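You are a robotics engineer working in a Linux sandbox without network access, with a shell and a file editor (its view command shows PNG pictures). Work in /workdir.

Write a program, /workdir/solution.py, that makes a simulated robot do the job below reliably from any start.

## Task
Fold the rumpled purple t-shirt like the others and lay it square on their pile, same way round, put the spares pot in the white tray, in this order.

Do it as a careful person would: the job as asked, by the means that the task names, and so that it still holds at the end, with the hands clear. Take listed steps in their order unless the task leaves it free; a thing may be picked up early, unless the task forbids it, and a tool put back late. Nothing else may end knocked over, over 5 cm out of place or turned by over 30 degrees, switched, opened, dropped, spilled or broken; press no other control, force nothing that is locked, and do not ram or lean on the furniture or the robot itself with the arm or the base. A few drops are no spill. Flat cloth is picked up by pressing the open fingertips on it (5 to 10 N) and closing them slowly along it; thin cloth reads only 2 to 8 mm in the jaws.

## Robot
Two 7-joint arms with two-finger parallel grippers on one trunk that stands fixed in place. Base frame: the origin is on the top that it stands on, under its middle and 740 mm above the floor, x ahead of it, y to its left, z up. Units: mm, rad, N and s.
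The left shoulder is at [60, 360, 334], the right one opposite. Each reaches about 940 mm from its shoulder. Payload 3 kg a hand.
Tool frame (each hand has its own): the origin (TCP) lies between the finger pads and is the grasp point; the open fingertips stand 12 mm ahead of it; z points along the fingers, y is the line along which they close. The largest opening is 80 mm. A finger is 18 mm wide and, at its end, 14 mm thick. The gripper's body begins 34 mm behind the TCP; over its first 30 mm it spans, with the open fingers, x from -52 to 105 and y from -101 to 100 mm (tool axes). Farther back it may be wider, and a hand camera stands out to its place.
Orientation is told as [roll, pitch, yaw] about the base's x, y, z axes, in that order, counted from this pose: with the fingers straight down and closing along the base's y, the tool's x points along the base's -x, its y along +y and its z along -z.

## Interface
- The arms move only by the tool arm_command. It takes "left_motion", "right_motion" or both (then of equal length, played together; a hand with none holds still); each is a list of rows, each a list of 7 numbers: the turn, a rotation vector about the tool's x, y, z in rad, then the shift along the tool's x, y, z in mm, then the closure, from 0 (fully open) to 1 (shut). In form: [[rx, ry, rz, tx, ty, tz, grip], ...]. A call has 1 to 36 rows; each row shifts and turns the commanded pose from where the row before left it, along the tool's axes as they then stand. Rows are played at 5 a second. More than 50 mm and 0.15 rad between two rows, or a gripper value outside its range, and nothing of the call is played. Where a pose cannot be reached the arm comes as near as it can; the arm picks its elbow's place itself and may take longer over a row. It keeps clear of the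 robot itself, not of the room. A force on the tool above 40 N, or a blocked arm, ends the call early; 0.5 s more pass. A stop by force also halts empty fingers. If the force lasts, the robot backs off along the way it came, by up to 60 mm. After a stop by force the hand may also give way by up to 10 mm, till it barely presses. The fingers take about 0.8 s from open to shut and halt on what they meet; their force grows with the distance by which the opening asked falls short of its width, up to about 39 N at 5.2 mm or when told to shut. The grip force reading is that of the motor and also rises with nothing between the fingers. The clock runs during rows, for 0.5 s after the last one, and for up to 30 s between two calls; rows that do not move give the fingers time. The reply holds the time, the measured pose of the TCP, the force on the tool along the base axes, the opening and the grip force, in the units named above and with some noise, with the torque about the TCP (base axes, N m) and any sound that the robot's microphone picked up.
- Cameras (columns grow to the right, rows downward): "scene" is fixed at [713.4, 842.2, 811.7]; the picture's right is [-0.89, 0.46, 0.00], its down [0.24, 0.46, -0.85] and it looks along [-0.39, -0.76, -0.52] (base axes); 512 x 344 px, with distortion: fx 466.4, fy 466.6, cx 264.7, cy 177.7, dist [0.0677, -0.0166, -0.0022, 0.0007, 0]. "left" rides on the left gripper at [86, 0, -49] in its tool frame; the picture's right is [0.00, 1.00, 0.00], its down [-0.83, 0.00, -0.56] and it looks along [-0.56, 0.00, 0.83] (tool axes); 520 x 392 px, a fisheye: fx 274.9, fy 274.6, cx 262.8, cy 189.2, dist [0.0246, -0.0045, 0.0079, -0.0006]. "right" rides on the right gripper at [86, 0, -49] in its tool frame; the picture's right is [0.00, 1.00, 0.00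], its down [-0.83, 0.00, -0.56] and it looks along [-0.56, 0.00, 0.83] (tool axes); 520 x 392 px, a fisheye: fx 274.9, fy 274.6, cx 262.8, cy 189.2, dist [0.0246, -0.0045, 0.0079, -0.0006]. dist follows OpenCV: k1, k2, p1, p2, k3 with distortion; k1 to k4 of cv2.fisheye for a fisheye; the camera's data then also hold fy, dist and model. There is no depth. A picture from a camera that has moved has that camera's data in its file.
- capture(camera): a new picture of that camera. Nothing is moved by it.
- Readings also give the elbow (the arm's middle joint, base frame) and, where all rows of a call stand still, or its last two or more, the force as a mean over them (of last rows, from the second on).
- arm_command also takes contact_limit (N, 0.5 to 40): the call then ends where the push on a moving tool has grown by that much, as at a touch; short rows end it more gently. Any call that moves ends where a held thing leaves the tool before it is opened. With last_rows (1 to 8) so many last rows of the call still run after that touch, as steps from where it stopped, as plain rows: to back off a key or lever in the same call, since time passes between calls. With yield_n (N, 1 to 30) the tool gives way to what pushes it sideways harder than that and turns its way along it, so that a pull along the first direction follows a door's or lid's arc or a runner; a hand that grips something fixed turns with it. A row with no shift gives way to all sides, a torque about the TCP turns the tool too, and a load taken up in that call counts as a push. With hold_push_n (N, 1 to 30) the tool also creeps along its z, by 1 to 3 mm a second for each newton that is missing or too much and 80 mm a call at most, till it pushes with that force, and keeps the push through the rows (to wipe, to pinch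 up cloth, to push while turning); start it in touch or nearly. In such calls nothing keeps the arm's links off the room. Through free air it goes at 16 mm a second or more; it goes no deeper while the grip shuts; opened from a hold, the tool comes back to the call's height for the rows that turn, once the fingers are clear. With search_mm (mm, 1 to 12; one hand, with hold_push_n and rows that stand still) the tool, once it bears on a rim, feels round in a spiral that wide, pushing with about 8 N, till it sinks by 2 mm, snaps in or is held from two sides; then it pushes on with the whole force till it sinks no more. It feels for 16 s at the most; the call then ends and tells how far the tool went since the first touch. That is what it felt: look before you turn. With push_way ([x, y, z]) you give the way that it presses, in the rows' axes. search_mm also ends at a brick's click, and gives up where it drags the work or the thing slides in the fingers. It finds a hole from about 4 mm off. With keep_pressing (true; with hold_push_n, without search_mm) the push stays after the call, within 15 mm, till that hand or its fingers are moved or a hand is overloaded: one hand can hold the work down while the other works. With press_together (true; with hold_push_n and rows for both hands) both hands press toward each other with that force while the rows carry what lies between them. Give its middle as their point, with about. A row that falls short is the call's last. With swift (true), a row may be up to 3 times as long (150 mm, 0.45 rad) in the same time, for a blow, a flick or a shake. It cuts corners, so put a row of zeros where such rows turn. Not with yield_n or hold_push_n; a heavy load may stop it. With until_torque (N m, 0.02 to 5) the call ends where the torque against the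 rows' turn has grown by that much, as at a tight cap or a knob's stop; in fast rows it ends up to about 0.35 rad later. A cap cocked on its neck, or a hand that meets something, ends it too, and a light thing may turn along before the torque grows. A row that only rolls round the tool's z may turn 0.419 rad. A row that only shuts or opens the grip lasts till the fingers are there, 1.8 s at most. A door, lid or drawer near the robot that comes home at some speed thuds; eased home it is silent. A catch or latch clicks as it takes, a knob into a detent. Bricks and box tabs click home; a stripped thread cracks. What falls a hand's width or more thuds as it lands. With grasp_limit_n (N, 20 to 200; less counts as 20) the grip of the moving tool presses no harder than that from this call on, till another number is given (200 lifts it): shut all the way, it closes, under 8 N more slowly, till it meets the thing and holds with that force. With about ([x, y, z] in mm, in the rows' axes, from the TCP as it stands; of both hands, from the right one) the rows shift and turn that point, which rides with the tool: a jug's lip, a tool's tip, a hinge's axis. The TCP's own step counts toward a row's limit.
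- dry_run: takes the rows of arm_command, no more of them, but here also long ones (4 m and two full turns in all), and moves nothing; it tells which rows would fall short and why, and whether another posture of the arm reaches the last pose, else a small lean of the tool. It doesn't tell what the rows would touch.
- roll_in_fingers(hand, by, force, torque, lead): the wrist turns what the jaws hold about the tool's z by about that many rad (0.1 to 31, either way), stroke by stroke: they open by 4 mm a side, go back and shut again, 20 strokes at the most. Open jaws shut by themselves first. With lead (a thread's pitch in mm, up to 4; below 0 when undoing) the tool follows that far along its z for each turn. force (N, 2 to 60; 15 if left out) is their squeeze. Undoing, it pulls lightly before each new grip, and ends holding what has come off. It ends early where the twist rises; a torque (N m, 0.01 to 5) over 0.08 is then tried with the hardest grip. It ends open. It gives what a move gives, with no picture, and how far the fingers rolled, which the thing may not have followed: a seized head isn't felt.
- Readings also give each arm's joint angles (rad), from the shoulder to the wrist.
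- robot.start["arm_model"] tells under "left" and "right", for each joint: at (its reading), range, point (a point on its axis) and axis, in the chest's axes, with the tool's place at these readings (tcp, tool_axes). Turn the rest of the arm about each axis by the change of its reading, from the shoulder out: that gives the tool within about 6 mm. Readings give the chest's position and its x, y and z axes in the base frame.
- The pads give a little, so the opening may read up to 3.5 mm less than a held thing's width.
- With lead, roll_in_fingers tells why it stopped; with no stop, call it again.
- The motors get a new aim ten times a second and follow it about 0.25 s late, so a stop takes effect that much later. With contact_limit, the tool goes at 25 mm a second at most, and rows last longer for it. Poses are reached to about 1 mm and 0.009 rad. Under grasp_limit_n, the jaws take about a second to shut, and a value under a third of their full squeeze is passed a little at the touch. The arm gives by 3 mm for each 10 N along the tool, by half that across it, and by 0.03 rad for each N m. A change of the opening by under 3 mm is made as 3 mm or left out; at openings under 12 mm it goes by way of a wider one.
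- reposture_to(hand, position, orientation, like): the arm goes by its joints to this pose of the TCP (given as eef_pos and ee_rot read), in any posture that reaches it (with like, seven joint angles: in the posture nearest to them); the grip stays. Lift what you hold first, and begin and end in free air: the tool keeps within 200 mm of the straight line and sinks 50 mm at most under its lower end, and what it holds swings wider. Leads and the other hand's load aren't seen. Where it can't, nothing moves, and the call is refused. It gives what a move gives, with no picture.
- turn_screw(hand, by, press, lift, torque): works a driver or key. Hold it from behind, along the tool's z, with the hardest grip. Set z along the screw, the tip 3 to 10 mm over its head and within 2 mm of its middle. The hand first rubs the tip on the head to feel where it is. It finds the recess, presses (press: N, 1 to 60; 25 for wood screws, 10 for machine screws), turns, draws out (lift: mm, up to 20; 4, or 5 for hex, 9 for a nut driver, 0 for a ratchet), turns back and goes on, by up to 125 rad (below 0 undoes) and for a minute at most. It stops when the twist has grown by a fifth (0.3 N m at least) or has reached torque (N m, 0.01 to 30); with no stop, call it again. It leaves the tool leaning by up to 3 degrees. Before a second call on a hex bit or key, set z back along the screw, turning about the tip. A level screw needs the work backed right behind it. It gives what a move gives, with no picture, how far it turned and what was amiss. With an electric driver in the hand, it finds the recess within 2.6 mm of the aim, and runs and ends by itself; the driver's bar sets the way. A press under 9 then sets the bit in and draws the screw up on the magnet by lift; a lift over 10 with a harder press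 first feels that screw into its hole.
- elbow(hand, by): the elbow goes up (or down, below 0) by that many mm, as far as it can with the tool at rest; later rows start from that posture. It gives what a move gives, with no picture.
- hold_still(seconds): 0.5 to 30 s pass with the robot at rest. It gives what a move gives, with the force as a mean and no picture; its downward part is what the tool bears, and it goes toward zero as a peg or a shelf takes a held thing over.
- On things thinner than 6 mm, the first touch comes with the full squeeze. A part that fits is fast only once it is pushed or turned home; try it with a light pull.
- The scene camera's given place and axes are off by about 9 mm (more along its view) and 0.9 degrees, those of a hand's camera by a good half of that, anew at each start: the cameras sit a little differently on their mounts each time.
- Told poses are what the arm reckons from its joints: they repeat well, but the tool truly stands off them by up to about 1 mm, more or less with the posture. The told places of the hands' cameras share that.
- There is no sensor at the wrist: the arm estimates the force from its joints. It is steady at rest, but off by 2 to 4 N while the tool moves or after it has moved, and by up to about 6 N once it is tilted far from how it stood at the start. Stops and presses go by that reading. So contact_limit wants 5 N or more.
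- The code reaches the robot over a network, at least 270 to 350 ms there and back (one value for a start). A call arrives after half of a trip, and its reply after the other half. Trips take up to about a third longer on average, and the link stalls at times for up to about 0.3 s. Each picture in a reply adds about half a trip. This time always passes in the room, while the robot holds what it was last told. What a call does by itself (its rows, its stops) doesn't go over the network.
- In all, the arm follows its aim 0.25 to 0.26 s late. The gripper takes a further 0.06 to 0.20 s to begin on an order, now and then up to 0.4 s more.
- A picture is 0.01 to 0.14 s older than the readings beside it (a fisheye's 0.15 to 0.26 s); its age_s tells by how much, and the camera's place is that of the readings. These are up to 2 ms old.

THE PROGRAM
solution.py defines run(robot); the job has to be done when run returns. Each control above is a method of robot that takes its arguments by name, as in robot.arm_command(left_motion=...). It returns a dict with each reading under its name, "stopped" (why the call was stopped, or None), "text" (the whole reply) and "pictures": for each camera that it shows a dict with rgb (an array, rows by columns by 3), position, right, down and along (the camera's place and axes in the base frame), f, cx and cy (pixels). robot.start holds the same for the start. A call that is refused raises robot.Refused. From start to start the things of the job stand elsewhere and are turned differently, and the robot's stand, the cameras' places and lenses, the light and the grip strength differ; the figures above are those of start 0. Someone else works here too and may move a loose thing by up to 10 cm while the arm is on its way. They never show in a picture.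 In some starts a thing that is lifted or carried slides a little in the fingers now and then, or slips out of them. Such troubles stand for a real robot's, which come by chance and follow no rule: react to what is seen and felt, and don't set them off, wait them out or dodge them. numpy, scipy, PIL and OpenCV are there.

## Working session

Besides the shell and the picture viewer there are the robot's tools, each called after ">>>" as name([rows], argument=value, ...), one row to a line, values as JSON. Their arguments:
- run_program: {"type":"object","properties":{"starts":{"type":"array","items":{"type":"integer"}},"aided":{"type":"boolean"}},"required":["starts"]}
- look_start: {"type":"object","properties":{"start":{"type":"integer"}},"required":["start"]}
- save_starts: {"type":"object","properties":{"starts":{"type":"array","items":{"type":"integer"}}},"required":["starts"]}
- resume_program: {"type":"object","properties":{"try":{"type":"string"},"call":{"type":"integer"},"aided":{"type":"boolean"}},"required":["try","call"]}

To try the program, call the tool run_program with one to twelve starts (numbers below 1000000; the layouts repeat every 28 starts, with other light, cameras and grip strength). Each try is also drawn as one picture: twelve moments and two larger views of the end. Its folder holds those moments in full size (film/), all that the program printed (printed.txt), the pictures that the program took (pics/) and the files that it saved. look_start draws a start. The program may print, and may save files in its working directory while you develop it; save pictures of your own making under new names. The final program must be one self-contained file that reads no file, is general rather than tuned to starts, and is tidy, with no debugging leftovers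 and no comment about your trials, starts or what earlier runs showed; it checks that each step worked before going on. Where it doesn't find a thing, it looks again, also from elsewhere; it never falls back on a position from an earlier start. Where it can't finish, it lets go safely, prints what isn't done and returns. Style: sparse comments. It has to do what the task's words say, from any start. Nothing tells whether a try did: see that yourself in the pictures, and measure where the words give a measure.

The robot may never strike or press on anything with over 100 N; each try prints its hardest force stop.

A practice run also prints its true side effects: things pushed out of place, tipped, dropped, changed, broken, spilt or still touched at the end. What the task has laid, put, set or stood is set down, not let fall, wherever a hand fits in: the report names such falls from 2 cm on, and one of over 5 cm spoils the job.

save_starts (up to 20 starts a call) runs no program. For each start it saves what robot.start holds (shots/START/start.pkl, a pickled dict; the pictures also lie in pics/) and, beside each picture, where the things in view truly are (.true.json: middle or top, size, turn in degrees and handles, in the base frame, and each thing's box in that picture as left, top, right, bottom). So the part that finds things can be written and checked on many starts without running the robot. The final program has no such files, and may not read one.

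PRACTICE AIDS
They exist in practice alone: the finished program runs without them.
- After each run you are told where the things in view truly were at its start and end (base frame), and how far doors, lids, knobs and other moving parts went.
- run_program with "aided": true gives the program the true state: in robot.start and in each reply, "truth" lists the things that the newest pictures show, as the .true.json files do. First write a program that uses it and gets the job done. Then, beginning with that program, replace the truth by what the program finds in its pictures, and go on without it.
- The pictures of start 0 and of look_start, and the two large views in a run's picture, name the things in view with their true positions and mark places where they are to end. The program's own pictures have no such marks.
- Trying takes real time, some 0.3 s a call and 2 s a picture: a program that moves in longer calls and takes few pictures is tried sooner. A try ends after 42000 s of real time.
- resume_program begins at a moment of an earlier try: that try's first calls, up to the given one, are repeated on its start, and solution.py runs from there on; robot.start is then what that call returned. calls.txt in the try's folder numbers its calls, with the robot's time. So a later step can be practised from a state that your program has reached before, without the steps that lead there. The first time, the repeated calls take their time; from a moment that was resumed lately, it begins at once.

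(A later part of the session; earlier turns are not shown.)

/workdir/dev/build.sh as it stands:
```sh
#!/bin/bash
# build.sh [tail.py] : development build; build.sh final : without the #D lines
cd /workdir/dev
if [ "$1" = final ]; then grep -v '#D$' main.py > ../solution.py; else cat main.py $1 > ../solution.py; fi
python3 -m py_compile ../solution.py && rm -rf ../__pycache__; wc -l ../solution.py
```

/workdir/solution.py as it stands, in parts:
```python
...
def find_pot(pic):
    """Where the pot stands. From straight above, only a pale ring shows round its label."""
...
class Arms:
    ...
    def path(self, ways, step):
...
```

```bash
cd /workdir; cat runs/115_start236/log.txt | cut -c1-230 | tail -n +5; ls runs/115_start236/pics; cat dev/fin2.py
```

```text
strip [328.21, -4.74] 81.97 hem -59.1 -59.94 top 385.45 sides [(-58, 68), (-73, 73), (-78, 75), (-81, 80), (-77, 77), (-87, 88), (-85, 81)]
hem grips {'right': np.float64(-49.01931520072784), 'left': np.float64(60.50703601195045)} {'left': np.float64(-26.401221518324768), 'right': np.float64(-37.817794005560074)}
  r settle t=149.1 [287.2, 60.7, 100.0] q [0.5, 0.3, 0.5, 2.4, -0.0, 0.5, 1.2] dev 0.02 None
  l settle t=154.4 [537.1, -20.0, 160.2] q [0.5, 0.7, 0.1, 1.5, 0.2, 1.4, -2.7] dev 0.07 None
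  l n=10 t=158.3 [386.5, -21.2, 49.6] off [2.06, 18.14, 4.6] w 43.2 F [-0.1, 0.3, 2.3] q [1.5, 0.8, -0.8, 2.0, 0.8, 1.2, -3.1]
  r n=10 t=158.3 [279.4, 0.3, 54.3] off [5.01, 35.64, 9.3] w 42.9 F [-1.0, 1.0, 0.4] q [0.4, 0.3, 0.5, 2.6, 0.0, 0.4, 1.0]
   TEXT out of reach ['right hand out of reach, approached as far as the arm can: row 9 (row 9: the arm would meet the other arm; short by 17.0 mm and 0.017 rad)']
  l n=3 t=159.3 [386.2, -27.5, 47.6] off [1.76, 11.84, 2.6] w 43.2 F [0.0, 0.5, 3.0] q [1.5, 0.8, -0.8, 2.0, 0.8, 1.2, -3.1]
  r n=3 t=159.3 [279.8, -1.7, 54.4] off [5.41, 33.64, 9.4] w 42.9 F [-1.6, 1.0, 0.7] q [0.4, 0.3, 0.5, 2.6, 0.0, 0.4, 1.0]
   TEXT out of reach ['right hand out of reach, approached as far as the arm can: row 1 (row 1: the arm would meet the other arm; short by 11.0 mm and 0.0 rad)']
  l n=3 t=160.4 [385.8, -30.6, 48.0] off [1.36, 8.74, 3.0] w 43.2 F [-0.2, 0.6, 2.5] q [1.5, 0.8, -0.7, 2.0, 0.8, 1.2, -3.1]
  r n=3 t=160.4 [278.8, -1.8, 53.4] off [4.41, 33.54, 8.4] w 42.9 F [-1.8, 0.9, 0.4] q [0.4, 0.3, 0.5, 2.6, 0.0, 0.3, 1.0]
   TEXT out of reach ['right hand out of reach, approached as far as the arm can: row 1 (row 1: the arm would meet the other arm; short by 10.0 mm and 0.0 rad)']
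  l n=3 t=161.4 [385.6, -31.7, 47.1] off [1.16, 7.64, 2.1] w 43.2 F [-0.4, 0.1, 2.8] q [1.5, 0.8, -0.7, 2.0, 0.8, 1.2, -3.1]
  r n=3 t=161.4 [278.9, -1.8, 53.5] off [4.51, 33.54, 8.5] w 42.9 F [-1.9, 0.9, 0.4] q [0.4, 0.3, 0.5, 2.6, 0.0, 0.3, 1.0]
   TEXT out of reach ['right hand out of reach, approached as far as the arm can: row 1 (row 1: the arm would meet the other arm; short by 11.0 mm and 0.0 rad)']
  l n=11 t=162.8 [483.1, -31.3, 84.7] off [-48.9, -292.99, -55.3] w 43.2 F [0.1, -0.3, 2.0] q [1.3, 0.9, -0.8, 1.7, 0.8, 1.4, -3.1]
  r n=11 t=162.8 [313.9, -2.8, 90.8] off [-48.1, 35.51, -49.2] w 42.9 F [-2.0, -0.2, -1.1] q [0.4, 0.2, 0.5, 2.5, 0.1, 0.5, 1.0]
   TEXT out of reach ['right hand out of reach, approached as far as the arm can: row 3 (row 3: the arm would meet the other arm; short by 7.0 mm and 0.0 rad)']
  l n=10 t=167.7 [530.7, 260.1, 140.8] off [-1.3, -1.59, 0.8] w 43.2 F [-0.6, 0.4, 1.8] q [0.2, 0.4, 0.0, 2.0, 0.0, 1.2, -3.1]
  r n=10 t=167.7 [361.7, -37.3, 139.3] off [-0.3, 1.01, -0.7] w 42.9 F [-1.8, 0.7, -0.2] q [0.3, 0.1, 0.5, 2.5, 0.2, 0.7, 0.8]
  r settle t=169.6 [287.5, 59.5, 99.9] q [0.5, 0.3, 0.5, 2.5, -0.2, 0.5, 1.4] dev 0.01 None
  l settle t=172.2 [536.9, -19.9, 159.7] q [0.6, 0.7, 0.1, 1.5, 0.2, 1.4, -2.7] dev 0.05 None
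  l n=10 t=175.5 [384.2, -39.1, 44.8] off [-0.24, 0.24, -0.2] w 43.2 F [-0.4, 0.1, 0.7] q [0.9, 0.6, -0.1, 2.0, 0.4, 1.0, -2.8]
  r n=10 t=175.5 [274.3, -35.4, 45.6] off [-0.09, -0.06, 0.6] w 42.9 F [-1.3, 0.9, -0.1] q [0.5, 0.3, 0.4, 2.7, -0.3, 0.2, 1.3]
  l n=9 t=183.9 [385.6, -39.6, 18.9] off [1.16, -0.26, 3.4] w 5.7 F [0.4, 1.4, 12.7] q [0.9, 0.7, -0.1, 2.0, 0.4, 1.0, -2.8]
  r n=9 t=183.9 [274.6, -35.1, 17.5] off [0.21, 0.24, 2.0] w 4.3 F [1.1, 0.0, 6.0] q [0.6, 0.4, 0.3, 2.7, -0.4, 0.1, 1.3]
  l n=18 t=188.4 [435.3, 318.6, 47.7] off [0.34, -0.22, -0.3] w 3.2 F [-0.7, -0.4, 2.5] q [0.5, 0.4, -0.4, 2.4, 0.2, 0.9, -3.3]
  r n=18 t=188.4 [327.9, 345.0, 47.9] off [-0.2, -0.43, -0.1] w 4.3 F [-1.8, -1.8, 1.0] q [1.0, 1.1, 0.3, 1.2, -0.4, 0.9, 1.6]
  l n=2 t=190.0 [450.0, 316.2, 90.4] off [0.19, -0.53, 0.4] w 44.0 F [0.4, -0.9, 1.1] q [0.5, 0.3, -0.4, 2.4, 0.1, 1.0, -3.3]
  r n=2 t=190.0 [342.4, 342.7, 89.3] off [-0.56, -0.63, -0.7] w 44.3 F [-1.4, 0.1, 0.2] q [1.0, 1.0, 0.3, 1.2, -0.4, 1.0, 1.5]
  l n=10 t=192.9 [531.5, 261.3, 139.8] off [-0.5, -0.39, -0.2] w 44.0 F [-0.6, 0.3, 2.4] q [0.6, 0.4, -0.4, 2.0, 0.2, 1.3, -3.2]
  r n=10 t=192.9 [362.2, -39.6, 139.8] off [0.2, -1.29, -0.2] w 44.3 F [-2.0, 1.0, 0.3] q [0.4, 0.0, 0.4, 2.6, -0.1, 0.5, 1.0]
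  r settle t=198.9 [521.9, -28.4, 170.3] q [0.5, 0.5, 0.1, 1.7, 0.3, 1.4, -2.6] dev 0.05 None
  r n=1 t=200.1 [521.9, -28.4, 170.3] off [-0.1, -0.09, 0.3] w 56.2 F [-1.2, 0.9, -0.5] q [0.5, 0.5, 0.1, 1.7, 0.3, 1.4, -2.6]
  l settle t=205.1 [387.6, 483.3, 310.9] q [-0.3, -0.2, -0.0, 2.3, -0.1, 1.6, -0.2] dev 0.02 None
  l n=1 t=206.3 [387.7, 483.1, 310.9] off [-0.07, 0.56, -0.39] w 48.1 F [0.3, 0.1, 1.6] q [-0.3, -0.2, -0.0, 2.3, -0.1, 1.6, -0.2]
   look left []
   pile [293.98, 482.2] None
  l settle t=209.4 [405.0, 211.2, 341.3] q [0.3, -0.2, 0.0, 2.2, 0.2, 1.7, 0.3] dev 0.01 None
   look left []
packet [350.0, 168.18] length 225.18 extent -0.34 210.89 sides [(-81, 81), (-82, 81), (-85, 83), (-86, 81), (-87, 81), (-78, 84)]
  l settle t=212.4 [329.3, 183.1, 139.7] q [0.6, -0.2, 0.0, 2.8, -0.1, 0.7, 0.6] dev 0.01 None
  l settle t=213.9 [289.2, 182.5, 69.9] q [0.6, 0.0, 0.1, 2.9, -0.1, 0.4, 0.7] dev 0.06 None
  l n=6 t=215.9 [289.4, 182.7, 70.0] off [-0.0, 0.26, 0.0] w 48.1 F [-0.1, -0.1, 1.8] q [0.6, 0.0, 0.1, 2.9, -0.1, 0.4, 0.7]
  r n=6 t=215.9 [404.2, 169.4, 70.4] off [-0.53, -0.13, 0.4] w 49.1 F [-0.3, -1.4, 0.6] q [0.7, 0.8, 0.2, 1.7, 0.5, 1.0, -2.5]
  l n=12 t=219.1 [293.3, 202.7, 19.7] off [0.82, -1.52, 3.2] w 8.1 F [0.3, -3.5, 9.9] q [0.6, 0.2, -0.0, 2.9, -0.3, 0.2, 0.7]
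  r n=12 t=219.1 [409.3, 192.2, 21.3] off [1.5, 0.88, 4.8] w 7.0 F [-2.6, -3.9, 10.0] q [0.7, 0.9, 0.2, 1.5, 0.5, 1.0, -2.5]
  l n=8 t=221.8 [370.9, 259.0, 272.4] off [-0.51, 0.58, 0.22] w 7.0 F [0.2, -0.6, 0.0] q [0.3, -0.5, 0.0, 2.7, 0.1, 1.1, -0.4]
  r n=8 t=221.8 [466.5, 191.6, 272.6] off [0.07, -0.28, 0.42] w 6.5 F [-1.1, 0.5, -0.3] q [0.7, 0.7, 0.2, 1.3, 0.6, 1.5, -1.8]
  l n=11 t=224.8 [403.5, 294.7, 301.3] off [0.0, 0.47, 0.12] w 7.0 F [-1.8, -1.4, -0.1] q [0.3, -0.5, -0.1, 2.6, -0.1, 1.2, -1.2]
  r n=11 t=224.8 [414.0, 177.9, 301.0] off [0.39, -0.77, -0.18] w 6.5 F [-0.1, 0.7, 0.3] q [0.7, 0.2, 0.2, 2.0, 0.9, 0.7, -1.4]
   look left []
hang lead -3.33 rise 0.06 corner 85.89 short 3.11 spread 58
  l n=10 t=228.2 [189.7, 543.7, 271.2] off [0.03, 0.67, 0.49] w 6.8 F [1.5, 0.4, 2.8] q [0.0, -0.4, -0.5, 2.7, -0.6, 1.8, -1.8]
  r n=10 t=228.2 [193.3, 427.3, 270.7] off [0.15, 0.22, 0.04] w 6.2 F [0.8, -0.3, 0.6] q [1.0, 0.8, 0.4, 1.4, 1.2, 0.9, -0.7]
  l n=7 t=231.1 [363.4, 548.9, 70.2] off [-0.73, 0.64, -0.08] w 6.8 F [-0.1, -0.5, 1.7] q [0.0, 0.3, -0.4, 2.5, -0.3, 1.0, -1.8]
  r n=7 t=231.1 [366.9, 432.6, 70.9] off [-0.66, 0.29, 0.63] w 6.2 F [-0.1, 0.1, 1.4] q [1.0, 1.4, 0.2, 0.7, 0.9, 0.9, -0.9]
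  l n=9 t=235.3 [440.4, 524.2, 220.2] off [0.21, 0.67, 0.2] w 35.6 F [0.4, 1.0, 1.6] q [0.1, 0.1, -0.4, 2.2, -0.2, 1.4, -1.5]
  r n=9 t=235.3 [440.4, 203.7, 219.5] off [0.61, 0.32, -0.5] w 36.2 F [-1.7, 0.0, 0.9] q [0.6, 0.5, 0.2, 1.8, 1.1, 0.9, -1.3]
  r settle t=238.4 [404.8, -268.6, 331.2] q [0.2, -0.2, -0.0, 2.3, 0.1, 1.7, 0.2] dev 0.03 None
  r n=1 t=239.7 [405.0, -268.2, 330.9] off [0.1, 0.11, -0.39] w 48.3 F [0.0, 0.6, -0.6] q [0.2, -0.2, -0.0, 2.3, 0.1, 1.7, 0.2]
  l settle t=242.4 [388.1, 485.7, 320.9] q [-0.3, -0.2, -0.0, 2.3, -0.2, 1.6, -0.2] dev 0.02 None
  l n=1 t=243.6 [388.3, 485.7, 320.8] off [0.12, 0.06, -0.49] w 47.8 F [1.2, 0.7, 0.5] q [-0.3, -0.2, -0.0, 2.3, -0.2, 1.6, -0.2]
   look left []
   skew 0.34 -0.02
final [274.5, 488.5] [1.0, 0.0] 225.0 187.0 from [279.31, 483.69] heart -6.7
081_left.json
081_left.png
106_left.json
106_left.png
109_left.json
109_left.png
117_left.json
117_left.png
126_left.json
126_left.png
"""fin2.py run : finished pile of each try from above, calibrated, without a log."""
import sys,glob,types,numpy as np,cv2
sys.path.insert(0,'/workdir/dev'); import vz
M=types.ModuleType('m'); exec(open('/workdir/dev/main.py').read(),M.__dict__); M.log=lambda *a:None
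def load(f):
    p=vz.load(f); return {k:(np.array(v) if isinstance(v,list) else v) for k,v in p.items()}
def one(d):
    n=d.split('start')[1]; F=sorted(glob.glob(d+'/pics/*_left.png'))[1:]
    pics=[load(f) for f in F[:4]]; m=M.calibrate(pics)
    before=next(b for b in (M.find_pile(M.remounted(q,m)) for q in [load(F[4])]+pics[::-1]) if b); py=185 if before[0].origin[1]<300 else 485
    p=M.remounted(load(F[-1]),m)
    im=vz.ortho(p,55,125,425,py-140,py+140,1.0,grid=False); im=np.clip((im/255.)**0.7*255,0,255).astype(np.uint8)
    cv2.rectangle(im,(140-94,275-114-125),(140+94,275+114-125),(0,255,0),1); cv2.putText(im,n,(5,20),0,0.7,(0,0,255),2)
    a=M.find_pile(p,59); h=M.find_print(p,59)
    print(n,a and 'size %.0f x %.0f  off %s turn %.1f heart %.0f'%(a[1],a[2],(a[0].origin-before[0].origin).round(),M.bearing(a[0].U)-M.bearing(before[0].U),a[0].of(h.mean(0))[1]),flush=True)
    return cv2.resize(im,None,fx=1.5,fy=1.5)
cv2.imwrite('/tmp/m.png',vz.tile([one(d) for d in sorted(glob.glob('/workdir/runs/%s_start*'%sys.argv[1]))],4))
```

View /workdir/runs/115_start236/pics/126_left.png

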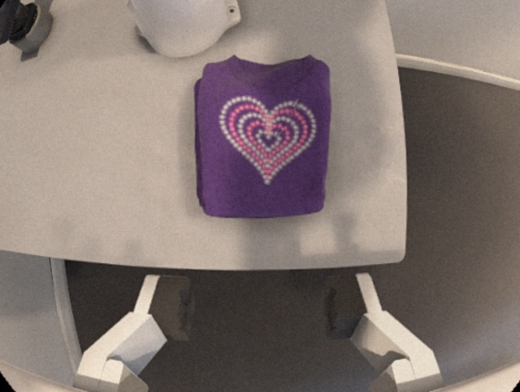

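```bash
cd /workdir && dev/build.sh final && cp solution.py dev/solution_116.py && cp dev/main.py dev/main_116.py && diff dev/solution_110.py solution.py; grep -n "log(\|open(\|truth" solution.py; awk 'length>120' solution.py | wc -l; python3 -m pyflakes solution.py 2>/dev/null
```

```text
1134 ../solution.py
871c871
<             posture = {near: leaning(-strip.V, np.interp(share, (0.05, 0.7), (-12, 2))), far: leaning(strip.V, 30)}
---
>             posture = {near: leaning(-strip.V, np.interp(share, (0.05, 0.7), (lean, 2))), far: leaning(strip.V, 30)}
874,877c874,889
<         above = both(0.25, 100)
<         arms.settle(near, *above[near], swing=0.5)
<         arms.settle(far, above[far][0] + [140, -70, 60], above[far][1])
<         arms.go(both(0.15, 60, 0.45), both(0, 45), step=27)
---
> 
>         def withdraw():
>             clear = self.at(-140, min(arms.place(near)[1] - self.end, -220), 110)
>             arms.go({far: (arms.place(far) + [130, 0, 50],), near: (clear,)},
>                     {hand: (self.at(60 if hand == far else -110, y, 140),) for hand, y in zip(HANDS, (-110, -410))})
>         first = np.interp(across[far] - across[near], (102, 122), (-2, -12))  # a narrow hem needs the wrists apart
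>         for lean in (first, first + 8):
>             above = both(0.25, 100)
>             arms.settle(near, *above[near], swing=0.5)
>             arms.settle(far, above[far][0] + [140, -70, 60], above[far][1])
>             with suppress(Blocked):
>                 arms.go(both(0.15, 60, 0.45), both(0, 45), step=27)
>                 break
>             withdraw()
>         else:
>             raise Setback("the hands could not get at the hem")
884,885c896
<                 arms.go({far: (arms.place(far) + [130, 0, 50],), near: (self.at(-140, -220, 110),)},
<                         {hand: (self.at(60 if hand == far else -110, y, 140),) for hand, y in zip(HANDS, (-110, -410))})
---
>                 withdraw()
212:    r, g, b = np.moveaxis(np.log(image), 2, 0)
231:    return np.log(np.asarray(pic["rgb"], np.float32).mean(2) + 8)
0
```

>>> run_program(starts=[240,241,242,243,244,245,246,247,248,249,259,264])

```text
start 240: the program ran to its end; ended at 270 s after 114 calls; force stops 0; side effects: none; picture: runs/116_start240/film.png
truly, at the start (base frame, mm): purple t-shirt middle [277.0, 143.0, 22.0], its own corners (two of the hem, then the upper outer ends) [[330.0, 159.0, 3.0], [272.0, 138.0, 2.0], [253.0, 209.0, 1.0], [304.0, 23.0, 2.0]], the middle of its top edge [226.0, 115.0, 2.0], 22% lying open; spares pot middle [86.0, -82.0, 17.0], turned -57.0 degrees; order tray top [394.0, -273.0, 4.0], turned 95.0 degrees; white tray middle [394.0, -273.0, 11.0], turned 95.0 degrees
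truly, at the end (base frame, mm): purple t-shirt middle [281.0, 487.0, 56.0], its own corners (two of the hem, then the upper outer ends) [[189.0, 464.0, 54.0], [206.0, 534.0, 47.0], [227.0, 432.0, 65.0], [235.0, 548.0, 63.0]], the middle of its top edge [167.0, 476.0, 44.0], 27% lying open; spares pot middle [397.0, -274.0, 21.0], turned -67.0 degrees; order tray top [394.0, -273.0, 4.0], turned 95.0 degrees; white tray middle [394.0, -273.0, 11.0], turned 95.0 degrees; folded purple t-shirt middle [275.0, 485.0, 31.0], turned 91.0 degrees; folded purple t-shirt middle [265.0, 481.0, 10.0], turned 89.0 degrees

start 241: the program ran to its end; ended at 299 s after 131 calls; force stops 0; side effects: none; picture: runs/116_start241/film.png
truly, at the start (base frame, mm): purple t-shirt middle [236.0, 117.0, 22.0], its own corners (two of the hem, then the upper outer ends) [[291.0, 129.0, 3.0], [231.0, 113.0, 2.0], [218.0, 185.0, 1.0], [255.0, -4.0, 2.0]], the middle of its top edge [184.0, 93.0, 2.0], 22% lying open; spares pot middle [139.0, -145.0, 17.0], turned 121.0 degrees; order tray top [302.0, -216.0, 4.0], turned 92.0 degrees; white tray middle [302.0, -216.0, 11.0], turned 92.0 degrees
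truly, at the end (base frame, mm): purple t-shirt middle [287.0, 493.0, 55.0], its own corners (two of the hem, then the upper outer ends) [[192.0, 470.0, 52.0], [195.0, 517.0, 57.0], [263.0, 440.0, 66.0], [248.0, 548.0, 52.0]], the middle of its top edge [185.0, 490.0, 54.0], 25% lying open; spares pot middle [304.0, -218.0, 21.0], turned 117.0 degrees; order tray top [302.0, -216.0, 4.0], turned 92.0 degrees; white tray middle [302.0, -216.0, 11.0], turned 92.0 degrees; folded purple t-shirt middle [275.0, 485.0, 31.0], turned 91.0 degrees; folded purple t-shirt middle [265.0, 481.0, 10.0], turned 89.0 degrees

start 242: the program ran to its end; ended at 278 s after 114 calls; force stops 0; side effects: none; picture: runs/116_start242/film.png
truly, at the start (base frame, mm): purple t-shirt middle [212.0, 24.0, 22.0], its own corners (two of the hem, then the upper outer ends) [[261.0, 51.0, 3.0], [209.0, 18.0, 2.0], [175.0, 83.0, 1.0], [265.0, -87.0, 1.0]], the middle of its top edge [169.0, -15.0, 2.0], 22% lying open; spares pot middle [118.0, -141.0, 17.0], turned 32.0 degrees; order tray top [335.0, -316.0, 4.0], turned 65.0 degrees; white tray middle [335.0, -316.0, 11.0], turned 65.0 degrees
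truly, at the end (base frame, mm): purple t-shirt middle [278.0, 481.0, 55.0], its own corners (two of the hem, then the upper outer ends) [[189.0, 420.0, 45.0], [188.0, 520.0, 43.0], [244.0, 426.0, 72.0], [225.0, 534.0, 51.0]], the middle of its top edge [166.0, 484.0, 43.0], 26% lying open; spares pot middle [333.0, -319.0, 21.0], turned 11.0 degrees; order tray top [335.0, -316.0, 4.0], turned 65.0 degrees; white tray middle [335.0, -316.0, 11.0], turned 65.0 degrees; folded purple t-shirt middle [277.0, 485.0, 31.0], turned 92.0 degrees; folded purple t-shirt middle [267.0, 480.0, 10.0], turned 89.0 degrees

start 243: the program ran to its end; ended at 294 s after 133 calls; force stops 0; side effects: none; picture: runs/116_start243/film.png
truly, at the start (base frame, mm): purple t-shirt middle [302.0, -194.0, 22.0], its own corners (two of the hem, then the upper outer ends) [[357.0, -184.0, 3.0], [296.0, -198.0, 2.0], [285.0, -126.0, 1.0], [316.0, -316.0, 2.0]], the middle of its top edge [249.0, -217.0, 2.0], 22% lying open; spares pot middle [112.0, -581.0, 17.0], turned -134.0 degrees; order tray top [286.0, -549.0, 4.0], turned 104.0 degrees; white tray middle [286.0, -549.0, 11.0], turned 104.0 degrees
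truly, at the end (base frame, mm): purple t-shirt middle [282.0, 190.0, 58.0], its own corners (two of the hem, then the upper outer ends) [[191.0, 164.0, 50.0], [196.0, 229.0, 52.0], [230.0, 132.0, 63.0], [257.0, 263.0, 52.0]], the middle of its top edge [178.0, 196.0, 46.0], 24% lying open; spares pot middle [284.0, -549.0, 21.0], turned -117.0 degrees; order tray top [286.0, -549.0, 4.0], turned 104.0 degrees; white tray middle [286.0, -549.0, 11.0], turned 104.0 degrees; folded purple t-shirt middle [275.0, 185.0, 31.0], turned 91.0 degrees; folded purple t-shirt middle [265.0, 181.0, 10.0], turned 89.0 degrees

start 244: the program ran to its end; ended at 263 s after 114 calls; force stops 0; side effects: none; picture: runs/116_start244/film.png
truly, at the start (base frame, mm): purple t-shirt middle [286.0, 78.0, 22.0], its own corners (two of the hem, then the upper outer ends) [[340.0, 92.0, 3.0], [281.0, 73.0, 2.0], [265.0, 145.0, 1.0], [309.0, -43.0, 2.0]], the middle of its top edge [235.0, 52.0, 2.0], 22% lying open; spares pot middle [288.0, -369.0, 17.0], turned 28.0 degrees; order tray top [178.0, -149.0, 4.0], turned 20.0 degrees
truly, at the end (base frame, mm): purple t-shirt middle [282.0, 488.0, 56.0], its own corners (two of the hem, then the upper outer ends) [[198.0, 459.0, 52.0], [204.0, 529.0, 46.0], [231.0, 431.0, 65.0], [260.0, 551.0, 65.0]], the middle of its top edge [168.0, 483.0, 43.0], 25% lying open; spares pot middle [171.0, -157.0, 21.0], turned 38.0 degrees; order tray top [178.0, -149.0, 4.0], turned 20.0 degrees; white tray middle [178.0, -149.0, 11.0], turned 20.0 degrees; folded purple t-shirt middle [275.0, 485.0, 31.0], turned 91.0 degrees; folded purple t-shirt middle [265.0, 481.0, 10.0], turned 89.0 degrees

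start 245: the program ran to its end; ended at 268 s after 114 calls; force stops 0; side effects: none; picture: runs/116_start245/film.png
truly, at the start (base frame, mm): purple t-shirt middle [277.0, 157.0, 22.0], its own corners (two of the hem, then the upper outer ends) [[322.0, 189.0, 3.0], [274.0, 150.0, 2.0], [233.0, 211.0, 1.0], [343.0, 53.0, 2.0]], the middle of its top edge [239.0, 113.0, 2.0], 22% lying open; spares pot middle [104.0, -213.0, 17.0], turned 63.0 degrees; order tray top [321.0, -135.0, 4.0], turned 125.0 degrees; white tray middle [321.0, -135.0, 11.0], turned 125.0 degrees
truly, at the end (base frame, mm): purple t-shirt middle [278.0, 487.0, 56.0], its own corners (two of the hem, then the upper outer ends) [[194.0, 456.0, 43.0], [197.0, 530.0, 44.0], [223.0, 435.0, 68.0], [234.0, 545.0, 58.0]], the middle of its top edge [170.0, 483.0, 43.0], 25% lying open; spares pot middle [321.0, -140.0, 21.0], turned 13.0 degrees; order tray top [321.0, -135.0, 4.0], turned 125.0 degrees; white tray middle [321.0, -135.0, 11.0], turned 125.0 degrees; folded purple t-shirt middle [275.0, 485.0, 31.0], turned 91.0 degrees; folded purple t-shirt middle [265.0, 481.0, 10.0], turned 89.0 degrees

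start 246: the program ran to its end; ended at 267 s after 114 calls; force stops 0; side effects: none; picture: runs/116_start246/film.png
truly, at the start (base frame, mm): purple t-shirt middle [266.0, -175.0, 22.0], its own corners (two of the hem, then the upper outer ends) [[321.0, -166.0, 3.0], [261.0, -179.0, 2.0], [251.0, -106.0, 1.0], [277.0, -297.0, 2.0]], the middle of its top edge [212.0, -196.0, 2.0], 22% lying open; spares pot middle [54.0, -631.0, 17.0], turned 17.0 degrees; order tray top [228.0, -585.0, 4.0], turned 71.0 degrees; white tray middle [228.0, -585.0, 11.0], turned 71.0 degrees; folded purple t-shirt middle [275.0, 185.0, 31.0], turned 91.0 degrees; folded purple t-shirt middle [265.0, 181.0, 10.0], turned 89.0 degrees
truly, at the end (base frame, mm): purple t-shirt middle [279.0, 191.0, 54.0], its own corners (two of the hem, then the upper outer ends) [[195.0, 143.0, 47.0], [188.0, 217.0, 43.0], [230.0, 137.0, 62.0], [235.0, 247.0, 60.0]], the middle of its top edge [164.0, 204.0, 43.0], 27% lying open; spares pot middle [227.0, -588.0, 21.0], turned 27.0 degrees; order tray top [228.0, -585.0, 4.0], turned 71.0 degrees; white tray middle [228.0, -585.0, 11.0], turned 71.0 degrees; folded purple t-shirt middle [276.0, 185.0, 31.0], turned 91.0 degrees; folded purple t-shirt middle [265.0, 181.0, 10.0], turned 88.0 degrees

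start 247: the program ran to its end; ended at 270 s after 114 calls; force stops 0; side effects: none; picture: runs/116_start247/film.png
truly, at the start (base frame, mm): purple t-shirt middle [216.0, 87.0, 22.0], its own corners (two of the hem, then the upper outer ends) [[269.0, 104.0, 3.0], [211.0, 82.0, 2.0], [192.0, 153.0, 1.0], [244.0, -33.0, 2.0]], the middle of its top edge [165.0, 59.0, 2.0], 22% lying open; spares pot middle [146.0, -230.0, 17.0], turned 54.0 degrees; order tray top [189.0, -124.0, 4.0], turned 172.0 degrees; white tray middle [189.0, -124.0, 11.0], turned 172.0 degrees
truly, at the end (base frame, mm): purple t-shirt middle [282.0, 491.0, 56.0], its own corners (two of the hem, then the upper outer ends) [[190.0, 467.0, 49.0], [203.0, 532.0, 56.0], [238.0, 433.0, 59.0], [247.0, 559.0, 55.0]], the middle of its top edge [172.0, 490.0, 43.0], 25% lying open; spares pot middle [183.0, -128.0, 21.0], turned 25.0 degrees; order tray top [189.0, -124.0, 4.0], turned 172.0 degrees; white tray middle [189.0, -124.0, 11.0], turned 172.0 degrees; folded purple t-shirt middle [275.0, 485.0, 31.0], turned 91.0 degrees; folded purple t-shirt middle [265.0, 481.0, 10.0], turned 89.0 degrees

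start 248: the program ran to its end; ended at 260 s after 114 calls; force stops 0; side effects: none; picture: runs/116_start248/film.png
truly, at the start (base frame, mm): purple t-shirt middle [278.0, -185.0, 22.0], its own corners (two of the hem, then the upper outer ends) [[334.0, -183.0, 3.0], [272.0, -189.0, 2.0], [272.0, -115.0, 1.0], [274.0, -308.0, 2.0]], the middle of its top edge [222.0, -199.0, 2.0], 22% lying open; spares pot middle [211.0, -659.0, 17.0], turned 98.0 degrees; order tray top [289.0, -513.0, 4.0], turned 70.0 degrees; white tray middle [289.0, -513.0, 11.0], turned 70.0 degrees
truly, at the end (base frame, mm): purple t-shirt middle [285.0, 190.0, 56.0], its own corners (two of the hem, then the upper outer ends) [[184.0, 167.0, 52.0], [195.0, 228.0, 62.0], [246.0, 132.0, 61.0], [249.0, 264.0, 59.0]], the middle of its top edge [179.0, 199.0, 46.0], 24% lying open; spares pot middle [289.0, -516.0, 21.0], turned 99.0 degrees; order tray top [289.0, -513.0, 4.0], turned 70.0 degrees; white tray middle [289.0, -513.0, 11.0], turned 70.0 degrees; folded purple t-shirt middle [277.0, 185.0, 31.0], turned 92.0 degrees; folded purple t-shirt middle [266.0, 180.0, 10.0], turned 89.0 degrees

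start 249: the program ran to its end; ended at 276 s after 116 calls; force stops 0; side effects: none; picture: runs/116_start249/film.png
truly, at the start (base frame, mm): purple t-shirt middle [225.0, 71.0, 22.0], its own corners (two of the hem, then the upper outer ends) [[275.0, 96.0, 3.0], [221.0, 65.0, 2.0], [190.0, 132.0, 1.0], [272.0, -42.0, 2.0]], the middle of its top edge [180.0, 35.0, 2.0], 22% lying open; spares pot middle [48.0, -115.0, 17.0], turned -36.0 degrees; order tray top [289.0, -287.0, 4.0], turned 112.0 degrees; white tray middle [289.0, -287.0, 11.0], turned 112.0 degrees
truly, at the end (base frame, mm): purple t-shirt middle [277.0, 484.0, 56.0], its own corners (two of the hem, then the upper outer ends) [[191.0, 436.0, 43.0], [191.0, 521.0, 52.0], [241.0, 418.0, 69.0], [232.0, 534.0, 58.0]], the middle of its top edge [164.0, 493.0, 43.0], 27% lying open; spares pot middle [291.0, -290.0, 21.0], turned -34.0 degrees; order tray top [289.0, -287.0, 4.0], turned 112.0 degrees; white tray middle [289.0, -287.0, 11.0], turned 112.0 degrees; folded purple t-shirt middle [275.0, 485.0, 31.0], turned 91.0 degrees; folded purple t-shirt middle [265.0, 481.0, 10.0], turned 89.0 degrees

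start 259: the program ran to its end; ended at 248 s after 114 calls; force stops 0; side effects: none; picture: runs/116_start259/film.png
truly, at the start (base frame, mm): purple t-shirt middle [321.0, -172.0, 22.0], its own corners (two of the hem, then the upper outer ends) [[367.0, -140.0, 3.0], [318.0, -179.0, 2.0], [277.0, -118.0, 1.0], [386.0, -277.0, 2.0]], the middle of its top edge [283.0, -215.0, 2.0], 22% lying open; spares pot middle [137.0, -615.0, 17.0], turned -33.0 degrees; order tray top [338.0, -449.0, 4.0], turned -4.0 degrees
truly, at the end (base frame, mm): purple t-shirt middle [279.0, 184.0, 56.0], its own corners (two of the hem, then the upper outer ends) [[194.0, 164.0, 49.0], [193.0, 222.0, 55.0], [234.0, 121.0, 63.0], [240.0, 245.0, 58.0]], the middle of its top edge [168.0, 171.0, 43.0], 25% lying open; spares pot middle [337.0, -450.0, 21.0], turned -33.0 degrees; order tray top [338.0, -449.0, 4.0], turned -4.0 degrees; white tray middle [338.0, -449.0, 11.0], turned -4.0 degrees; folded purple t-shirt middle [276.0, 185.0, 31.0], turned 91.0 degrees; folded purple t-shirt middle [265.0, 181.0, 10.0], turned 89.0 degrees

start 264: the program ran to its end; ended at 272 s after 114 calls; force stops 0; side effects: none; picture: runs/116_start264/film.png
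truly, at the start (base frame, mm): purple t-shirt middle [284.0, 91.0, 22.0], its own corners (two of the hem, then the upper outer ends) [[339.0, 96.0, 3.0], [278.0, 87.0, 2.0], [273.0, 161.0, 1.0], [287.0, -32.0, 2.0]], the middle of its top edge [229.0, 73.0, 2.0], 22% lying open; spares pot middle [48.0, -167.0, 17.0], turned -101.0 degrees; order tray top [300.0, -259.0, 4.0], turned 111.0 degrees; white tray middle [300.0, -259.0, 11.0], turned 111.0 degrees
truly, at the end (base frame, mm): purple t-shirt middle [271.0, 483.0, 55.0], its own corners (two of the hem, then the upper outer ends) [[186.0, 425.0, 46.0], [187.0, 534.0, 45.0], [216.0, 429.0, 66.0], [217.0, 536.0, 59.0]], the middle of its top edge [156.0, 476.0, 33.0], 27% lying open; spares pot middle [296.0, -262.0, 21.0], turned -122.0 degrees; order tray top [300.0, -259.0, 4.0], turned 111.0 degrees; white tray middle [300.0, -259.0, 11.0], turned 111.0 degrees; folded purple t-shirt middle [276.0, 485.0, 31.0], turned 91.0 degrees; folded purple t-shirt middle [266.0, 481.0, 10.0], turned 89.0 degrees
```

```bash
cd /workdir && python3 dev/fin2.py 116; for d in runs/116_start*; do echo "$d: $(cat $d/printed.txt 2>/dev/null)"; done; cmp solution.py dev/solution_116.py && echo same; for s in 241 243 249; do echo == $s; awk '{printf "%s:%s:%s ", $1,$2,substr($4,1,3)}' runs/116_start$s/calls.txt | cut -d' ' -f60-; echo; done
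```

```text
240 size 230 x 198  off [-4.  1.] turn -3.1 heart 8
241 size 220 x 195  off [1. 7.] turn -3.1 heart -3
242 size 229 x 190  off [-5. -4.] turn 0.9 heart -4
243 size 226 x 184  off [-6.  6.] turn 0.1 heart -3
244 size 223 x 184  off [-5.  5.] turn -1.2 heart 1
245 size 223 x 193  off [-4.  2.] turn -2.8 heart -0
246 size 228 x 197  off [-6.  8.] turn -2.2 heart -10
247 size 225 x 192  off [-1.  3.] turn -4.9 heart 1
248 size 224 x 189  off [-2.  5.] turn -1.7 heart 1
249 size 227 x 189  off [-7.  2.] turn 1.5 heart -10
259 size 220 x 183  off [-4.  1.] turn 3.2 heart 2
264 size 231 x 201  off [-7.  5.] turn 3.4 heart 5
runs/116_start240: 
runs/116_start241: 
runs/116_start242: 
runs/116_start243: 
runs/116_start244: 
runs/116_start245: 
runs/116_start246: 
runs/116_start247: 
runs/116_start248: 
runs/116_start249: 
runs/116_start259: 
runs/116_start264: 
same
== 241
60:147.2:cap 61:150.5:rep 62:155.8:rep 63:159.7:arm 64:173.2:arm 65:177.7:arm 66:179.5:arm 67:182.4:arm 68:188.4:rep 69:189.6:arm 70:195.0:rep 71:196.3:arm 72:196.6:cap 73:199.3:rep 74:199.7:cap 75:202.5:rep 76:204.0:rep 77:206.6:arm 78:210.3:arm 79:213.0:arm 80:216.1:arm 81:216.5:cap 82:219.6:arm 83:222.1:arm 84:225.2:arm 85:228.2:rep 86:229.5:arm 87:232.3:rep 88:233.6:arm 89:233.9:cap 90:235.7:rep 91:236.2:cap 92:238.3:rep 93:238.7:cap 94:240.4:rep 95:240.8:cap 96:242.1:dry 97:243.9:rep 98:245.4:arm 99:245.8:cap 100:247.2:arm 101:247.7:cap 102:251.0:arm 103:254.5:arm 104:257.1:arm 105:259.1:arm 106:261.5:arm 107:263.2:rep 108:263.5:cap 109:265.6:rep 110:265.9:cap 111:267.6:rep 112:267.9:cap 113:269.3:dry 114:270.9:rep 115:272.4:arm 116:272.8:cap 117:274.2:arm 118:274.6:cap 119:277.9:arm 120:281.3:arm 121:284.2:arm 122:284.6:cap 123:287.6:arm 124:289.3:arm 125:291.7:arm 126:293.4:rep 127:293.9:cap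 128:295.9:rep 129:296.3:cap 130:298.0:rep 131:298.3:cap 

== 243
60:149.5:cap 61:152.0:rep 62:156.1:rep 63:158.9:arm 64:167.7:arm 65:172.1:arm 66:173.7:arm 67:177.1:arm 68:178.4:rep 69:179.6:arm 70:182.0:rep 71:183.3:arm 72:183.6:cap 73:186.5:rep 74:186.9:cap 75:189.4:rep 76:190.7:rep 77:193.2:arm 78:196.4:arm 79:199.2:arm 80:202.2:arm 81:202.5:cap 82:205.5:arm 83:207.9:arm 84:215.4:arm 85:218.1:rep 86:219.4:arm 87:222.2:rep 88:223.5:arm 89:223.8:cap 90:225.4:rep 91:225.7:cap 92:228.2:rep 93:228.5:cap 94:231.2:rep 95:231.5:cap 96:233.5:rep 97:233.8:cap 98:235.2:dry 99:237.0:rep 100:238.5:arm 101:238.8:cap 102:240.2:arm 103:240.6:cap 104:243.7:arm 105:247.1:arm 106:248.8:arm 107:250.6:arm 108:253.6:arm 109:255.2:rep 110:255.5:cap 111:258.2:rep 112:258.6:cap 113:260.4:rep 114:260.7:cap 115:262.0:dry 116:263.9:rep 117:265.4:arm 118:265.7:cap 119:267.1:arm 120:267.4:cap 121:270.8:arm 122:274.2:arm 123:277.8:arm 124:278.1:cap 125:281.1:arm 126:283.5:arm 127:286.5:arm 128:288.1:rep 129:288.4:cap 130:291.2:rep 131:291.6:cap 132:293.4:rep 133:293.8:cap 

== 249
60:145.5:rep 61:150.3:rep 62:150.6:cap 63:153.6:rep 64:158.7:rep 65:162.7:arm 66:175.8:arm 67:180.3:arm 68:182.1:arm 69:185.5:arm 70:192.1:rep 71:193.3:arm 72:198.5:rep 73:199.8:arm 74:200.1:cap 75:202.8:rep 76:203.1:cap 77:205.7:rep 78:207.1:rep 79:209.6:arm 80:212.8:arm 81:215.4:arm 82:218.4:arm 83:218.8:cap 84:222.0:arm 85:224.4:arm 86:228.2:arm 87:231.2:rep 88:232.4:arm 89:235.9:rep 90:237.1:arm 91:237.4:cap 92:238.9:rep 93:239.2:cap 94:241.2:rep 95:241.6:cap 96:243.3:rep 97:243.6:cap 98:245.0:dry 99:247.4:rep 100:248.8:arm 101:249.1:cap 102:250.5:arm 103:250.8:cap 104:253.9:arm 105:257.9:arm 106:262.1:arm 107:262.4:cap 108:265.4:arm 109:267.2:arm 110:269.6:arm 111:271.4:rep 112:271.7:cap 113:273.7:rep 114:274.0:cap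 115:275.8:rep 116:276.1:cap 
```

View /tmp/m.png

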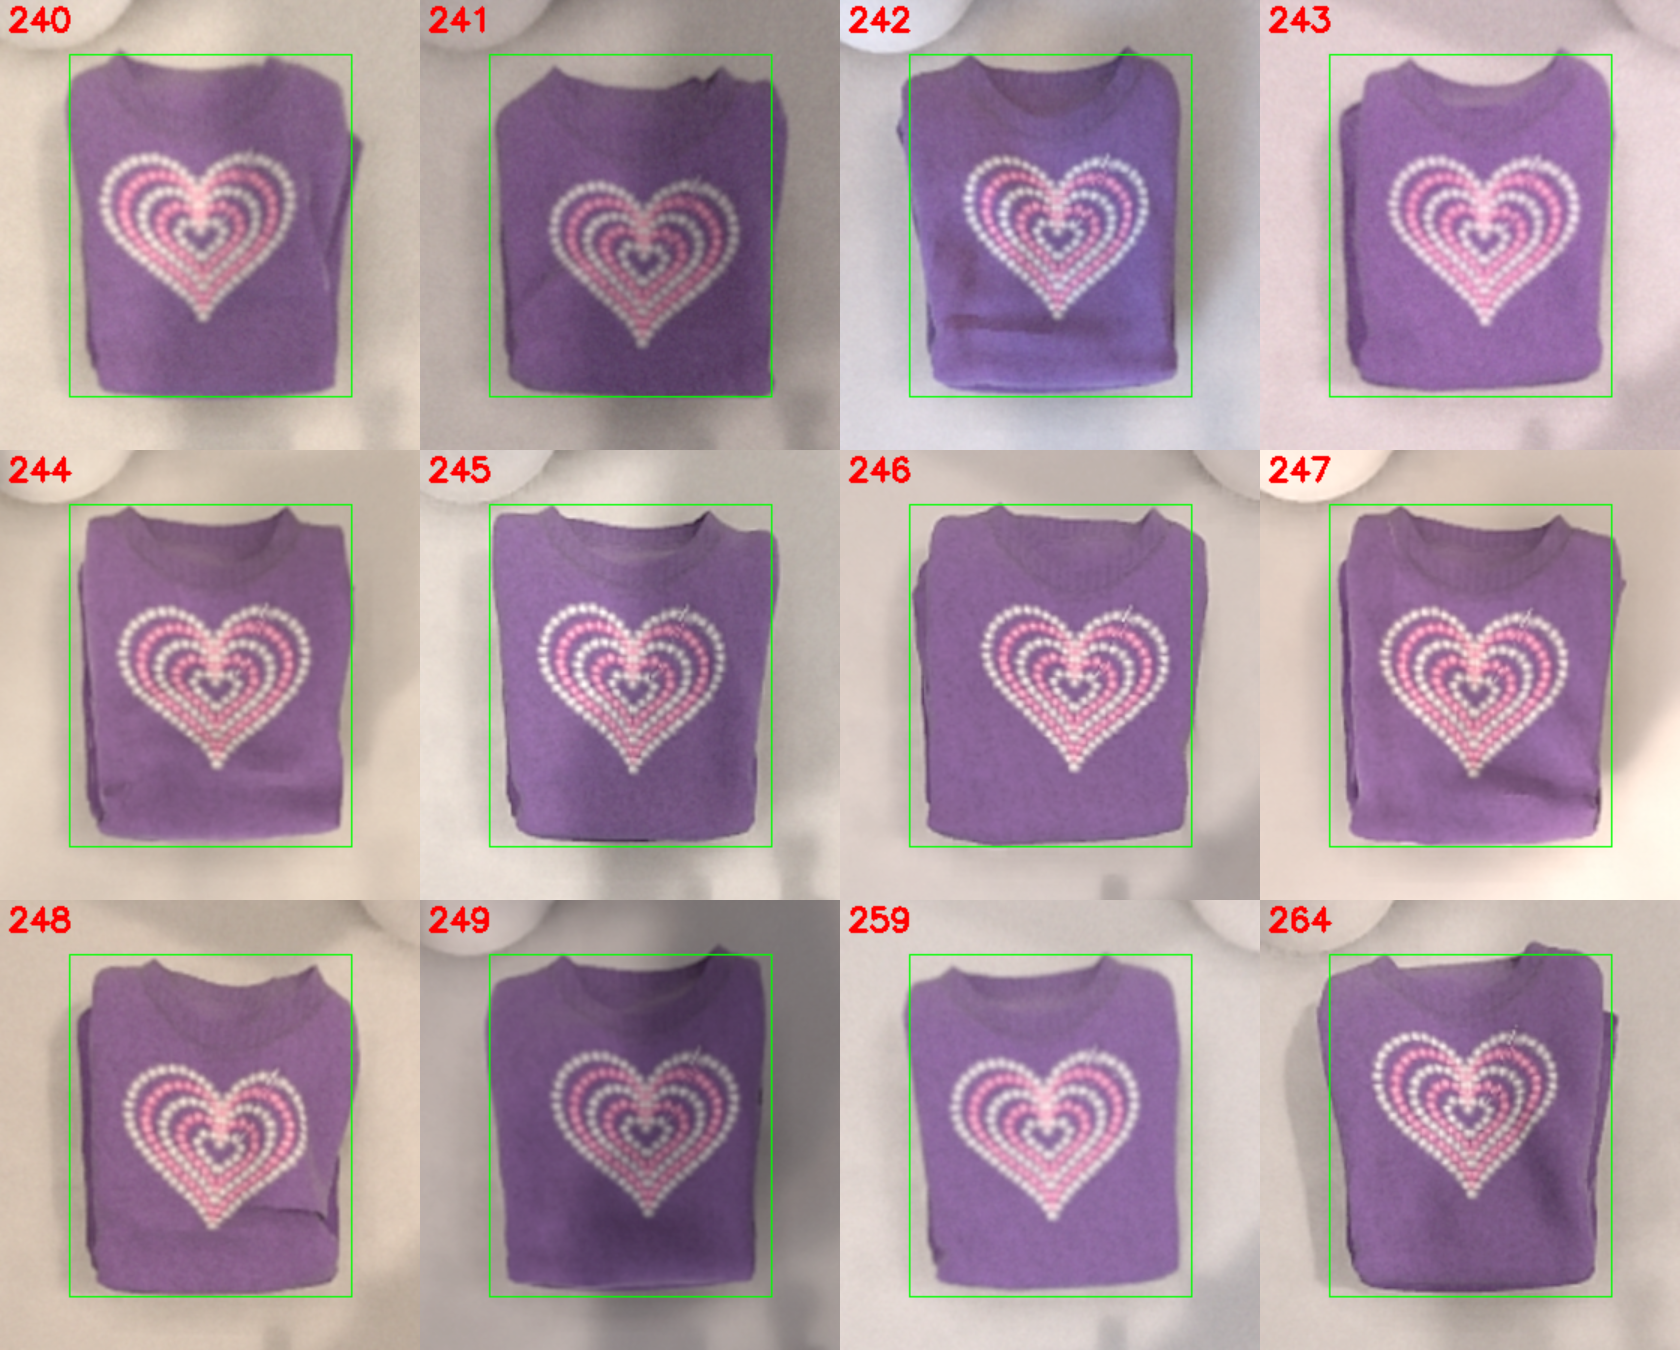

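```bash
cd /workdir && python3 - <<'E'
from PIL import Image, ImageDraw
import glob,sys,types,numpy as np
sys.path.insert(0,'dev'); import vz
M=types.ModuleType('m'); exec(open('solution.py').read(),M.__dict__)
def load(f):
    p=vz.load(f); return {k:(np.array(v) if isinstance(v,list) else v) for k,v in p.items()}
files=[]
for s in (241,243):
    F=sorted(glob.glob('runs/116_start%d/pics/*_right.png'%s))[-12:]
    for f in F:
        p=M.find_pot(load(f)); print(s,f.split('/')[-1],None if p is None else p.round())
    files+=[F[i] for i in (0,2,3,-1)]
ims=[Image.open(f).convert('RGB').resize((390,294)) for f in files]
W=Image.new('RGB',(1560,294*2+500))
for i,(im,f) in enumerate(zip(ims,files)):
    ImageDraw.Draw(im).text((4,4),f.split('/')[1]+' '+f.split('/')[-1],fill=(255,0,0)); W.paste(im,(390*(i%4),294*(i//4)))
f=sorted(glob.glob('runs/116_start248/pics/*_left.png'))[-1]
W.paste(Image.open(f).convert('RGB').crop((160,30,360,230)).resize((500,500),Image.LANCZOS),(0,588))
f=sorted(glob.glob('runs/116_start248/film/*.png'))[-1]
W.paste(Image.open(f).convert('RGB').resize((800,500),Image.LANCZOS),(520,588))
W.save('/tmp/a.png')
E
```

```text
241 122_right.png [ 136. -142.]
241 127_right.png [ 134. -145.]
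241 129_right.png [ 136. -145.]
241 137_right.png [ 173. -145.]
241 139_right.png [ 174. -145.]
241 141_right.png [ 173. -145.]
241 145_right.png [ 172. -147.]
241 148_right.png [ 174. -148.]
241 152_right.png None
241 158_right.png [ 300. -214.]
241 160_right.png [ 301. -219.]
241 162_right.png [ 301. -216.]
243 125_right.png [ 105. -580.]
243 129_right.png [ 108. -578.]
243 131_right.png [ 111. -579.]
243 139_right.png [ 107. -580.]
243 142_right.png [ 107. -580.]
243 144_right.png [ 108. -580.]
243 148_right.png [ 111. -578.]
243 150_right.png [ 115. -579.]
243 155_right.png None
243 160_right.png [ 276. -548.]
243 163_right.png [ 277. -548.]
243 165_right.png [ 281. -548.]
```

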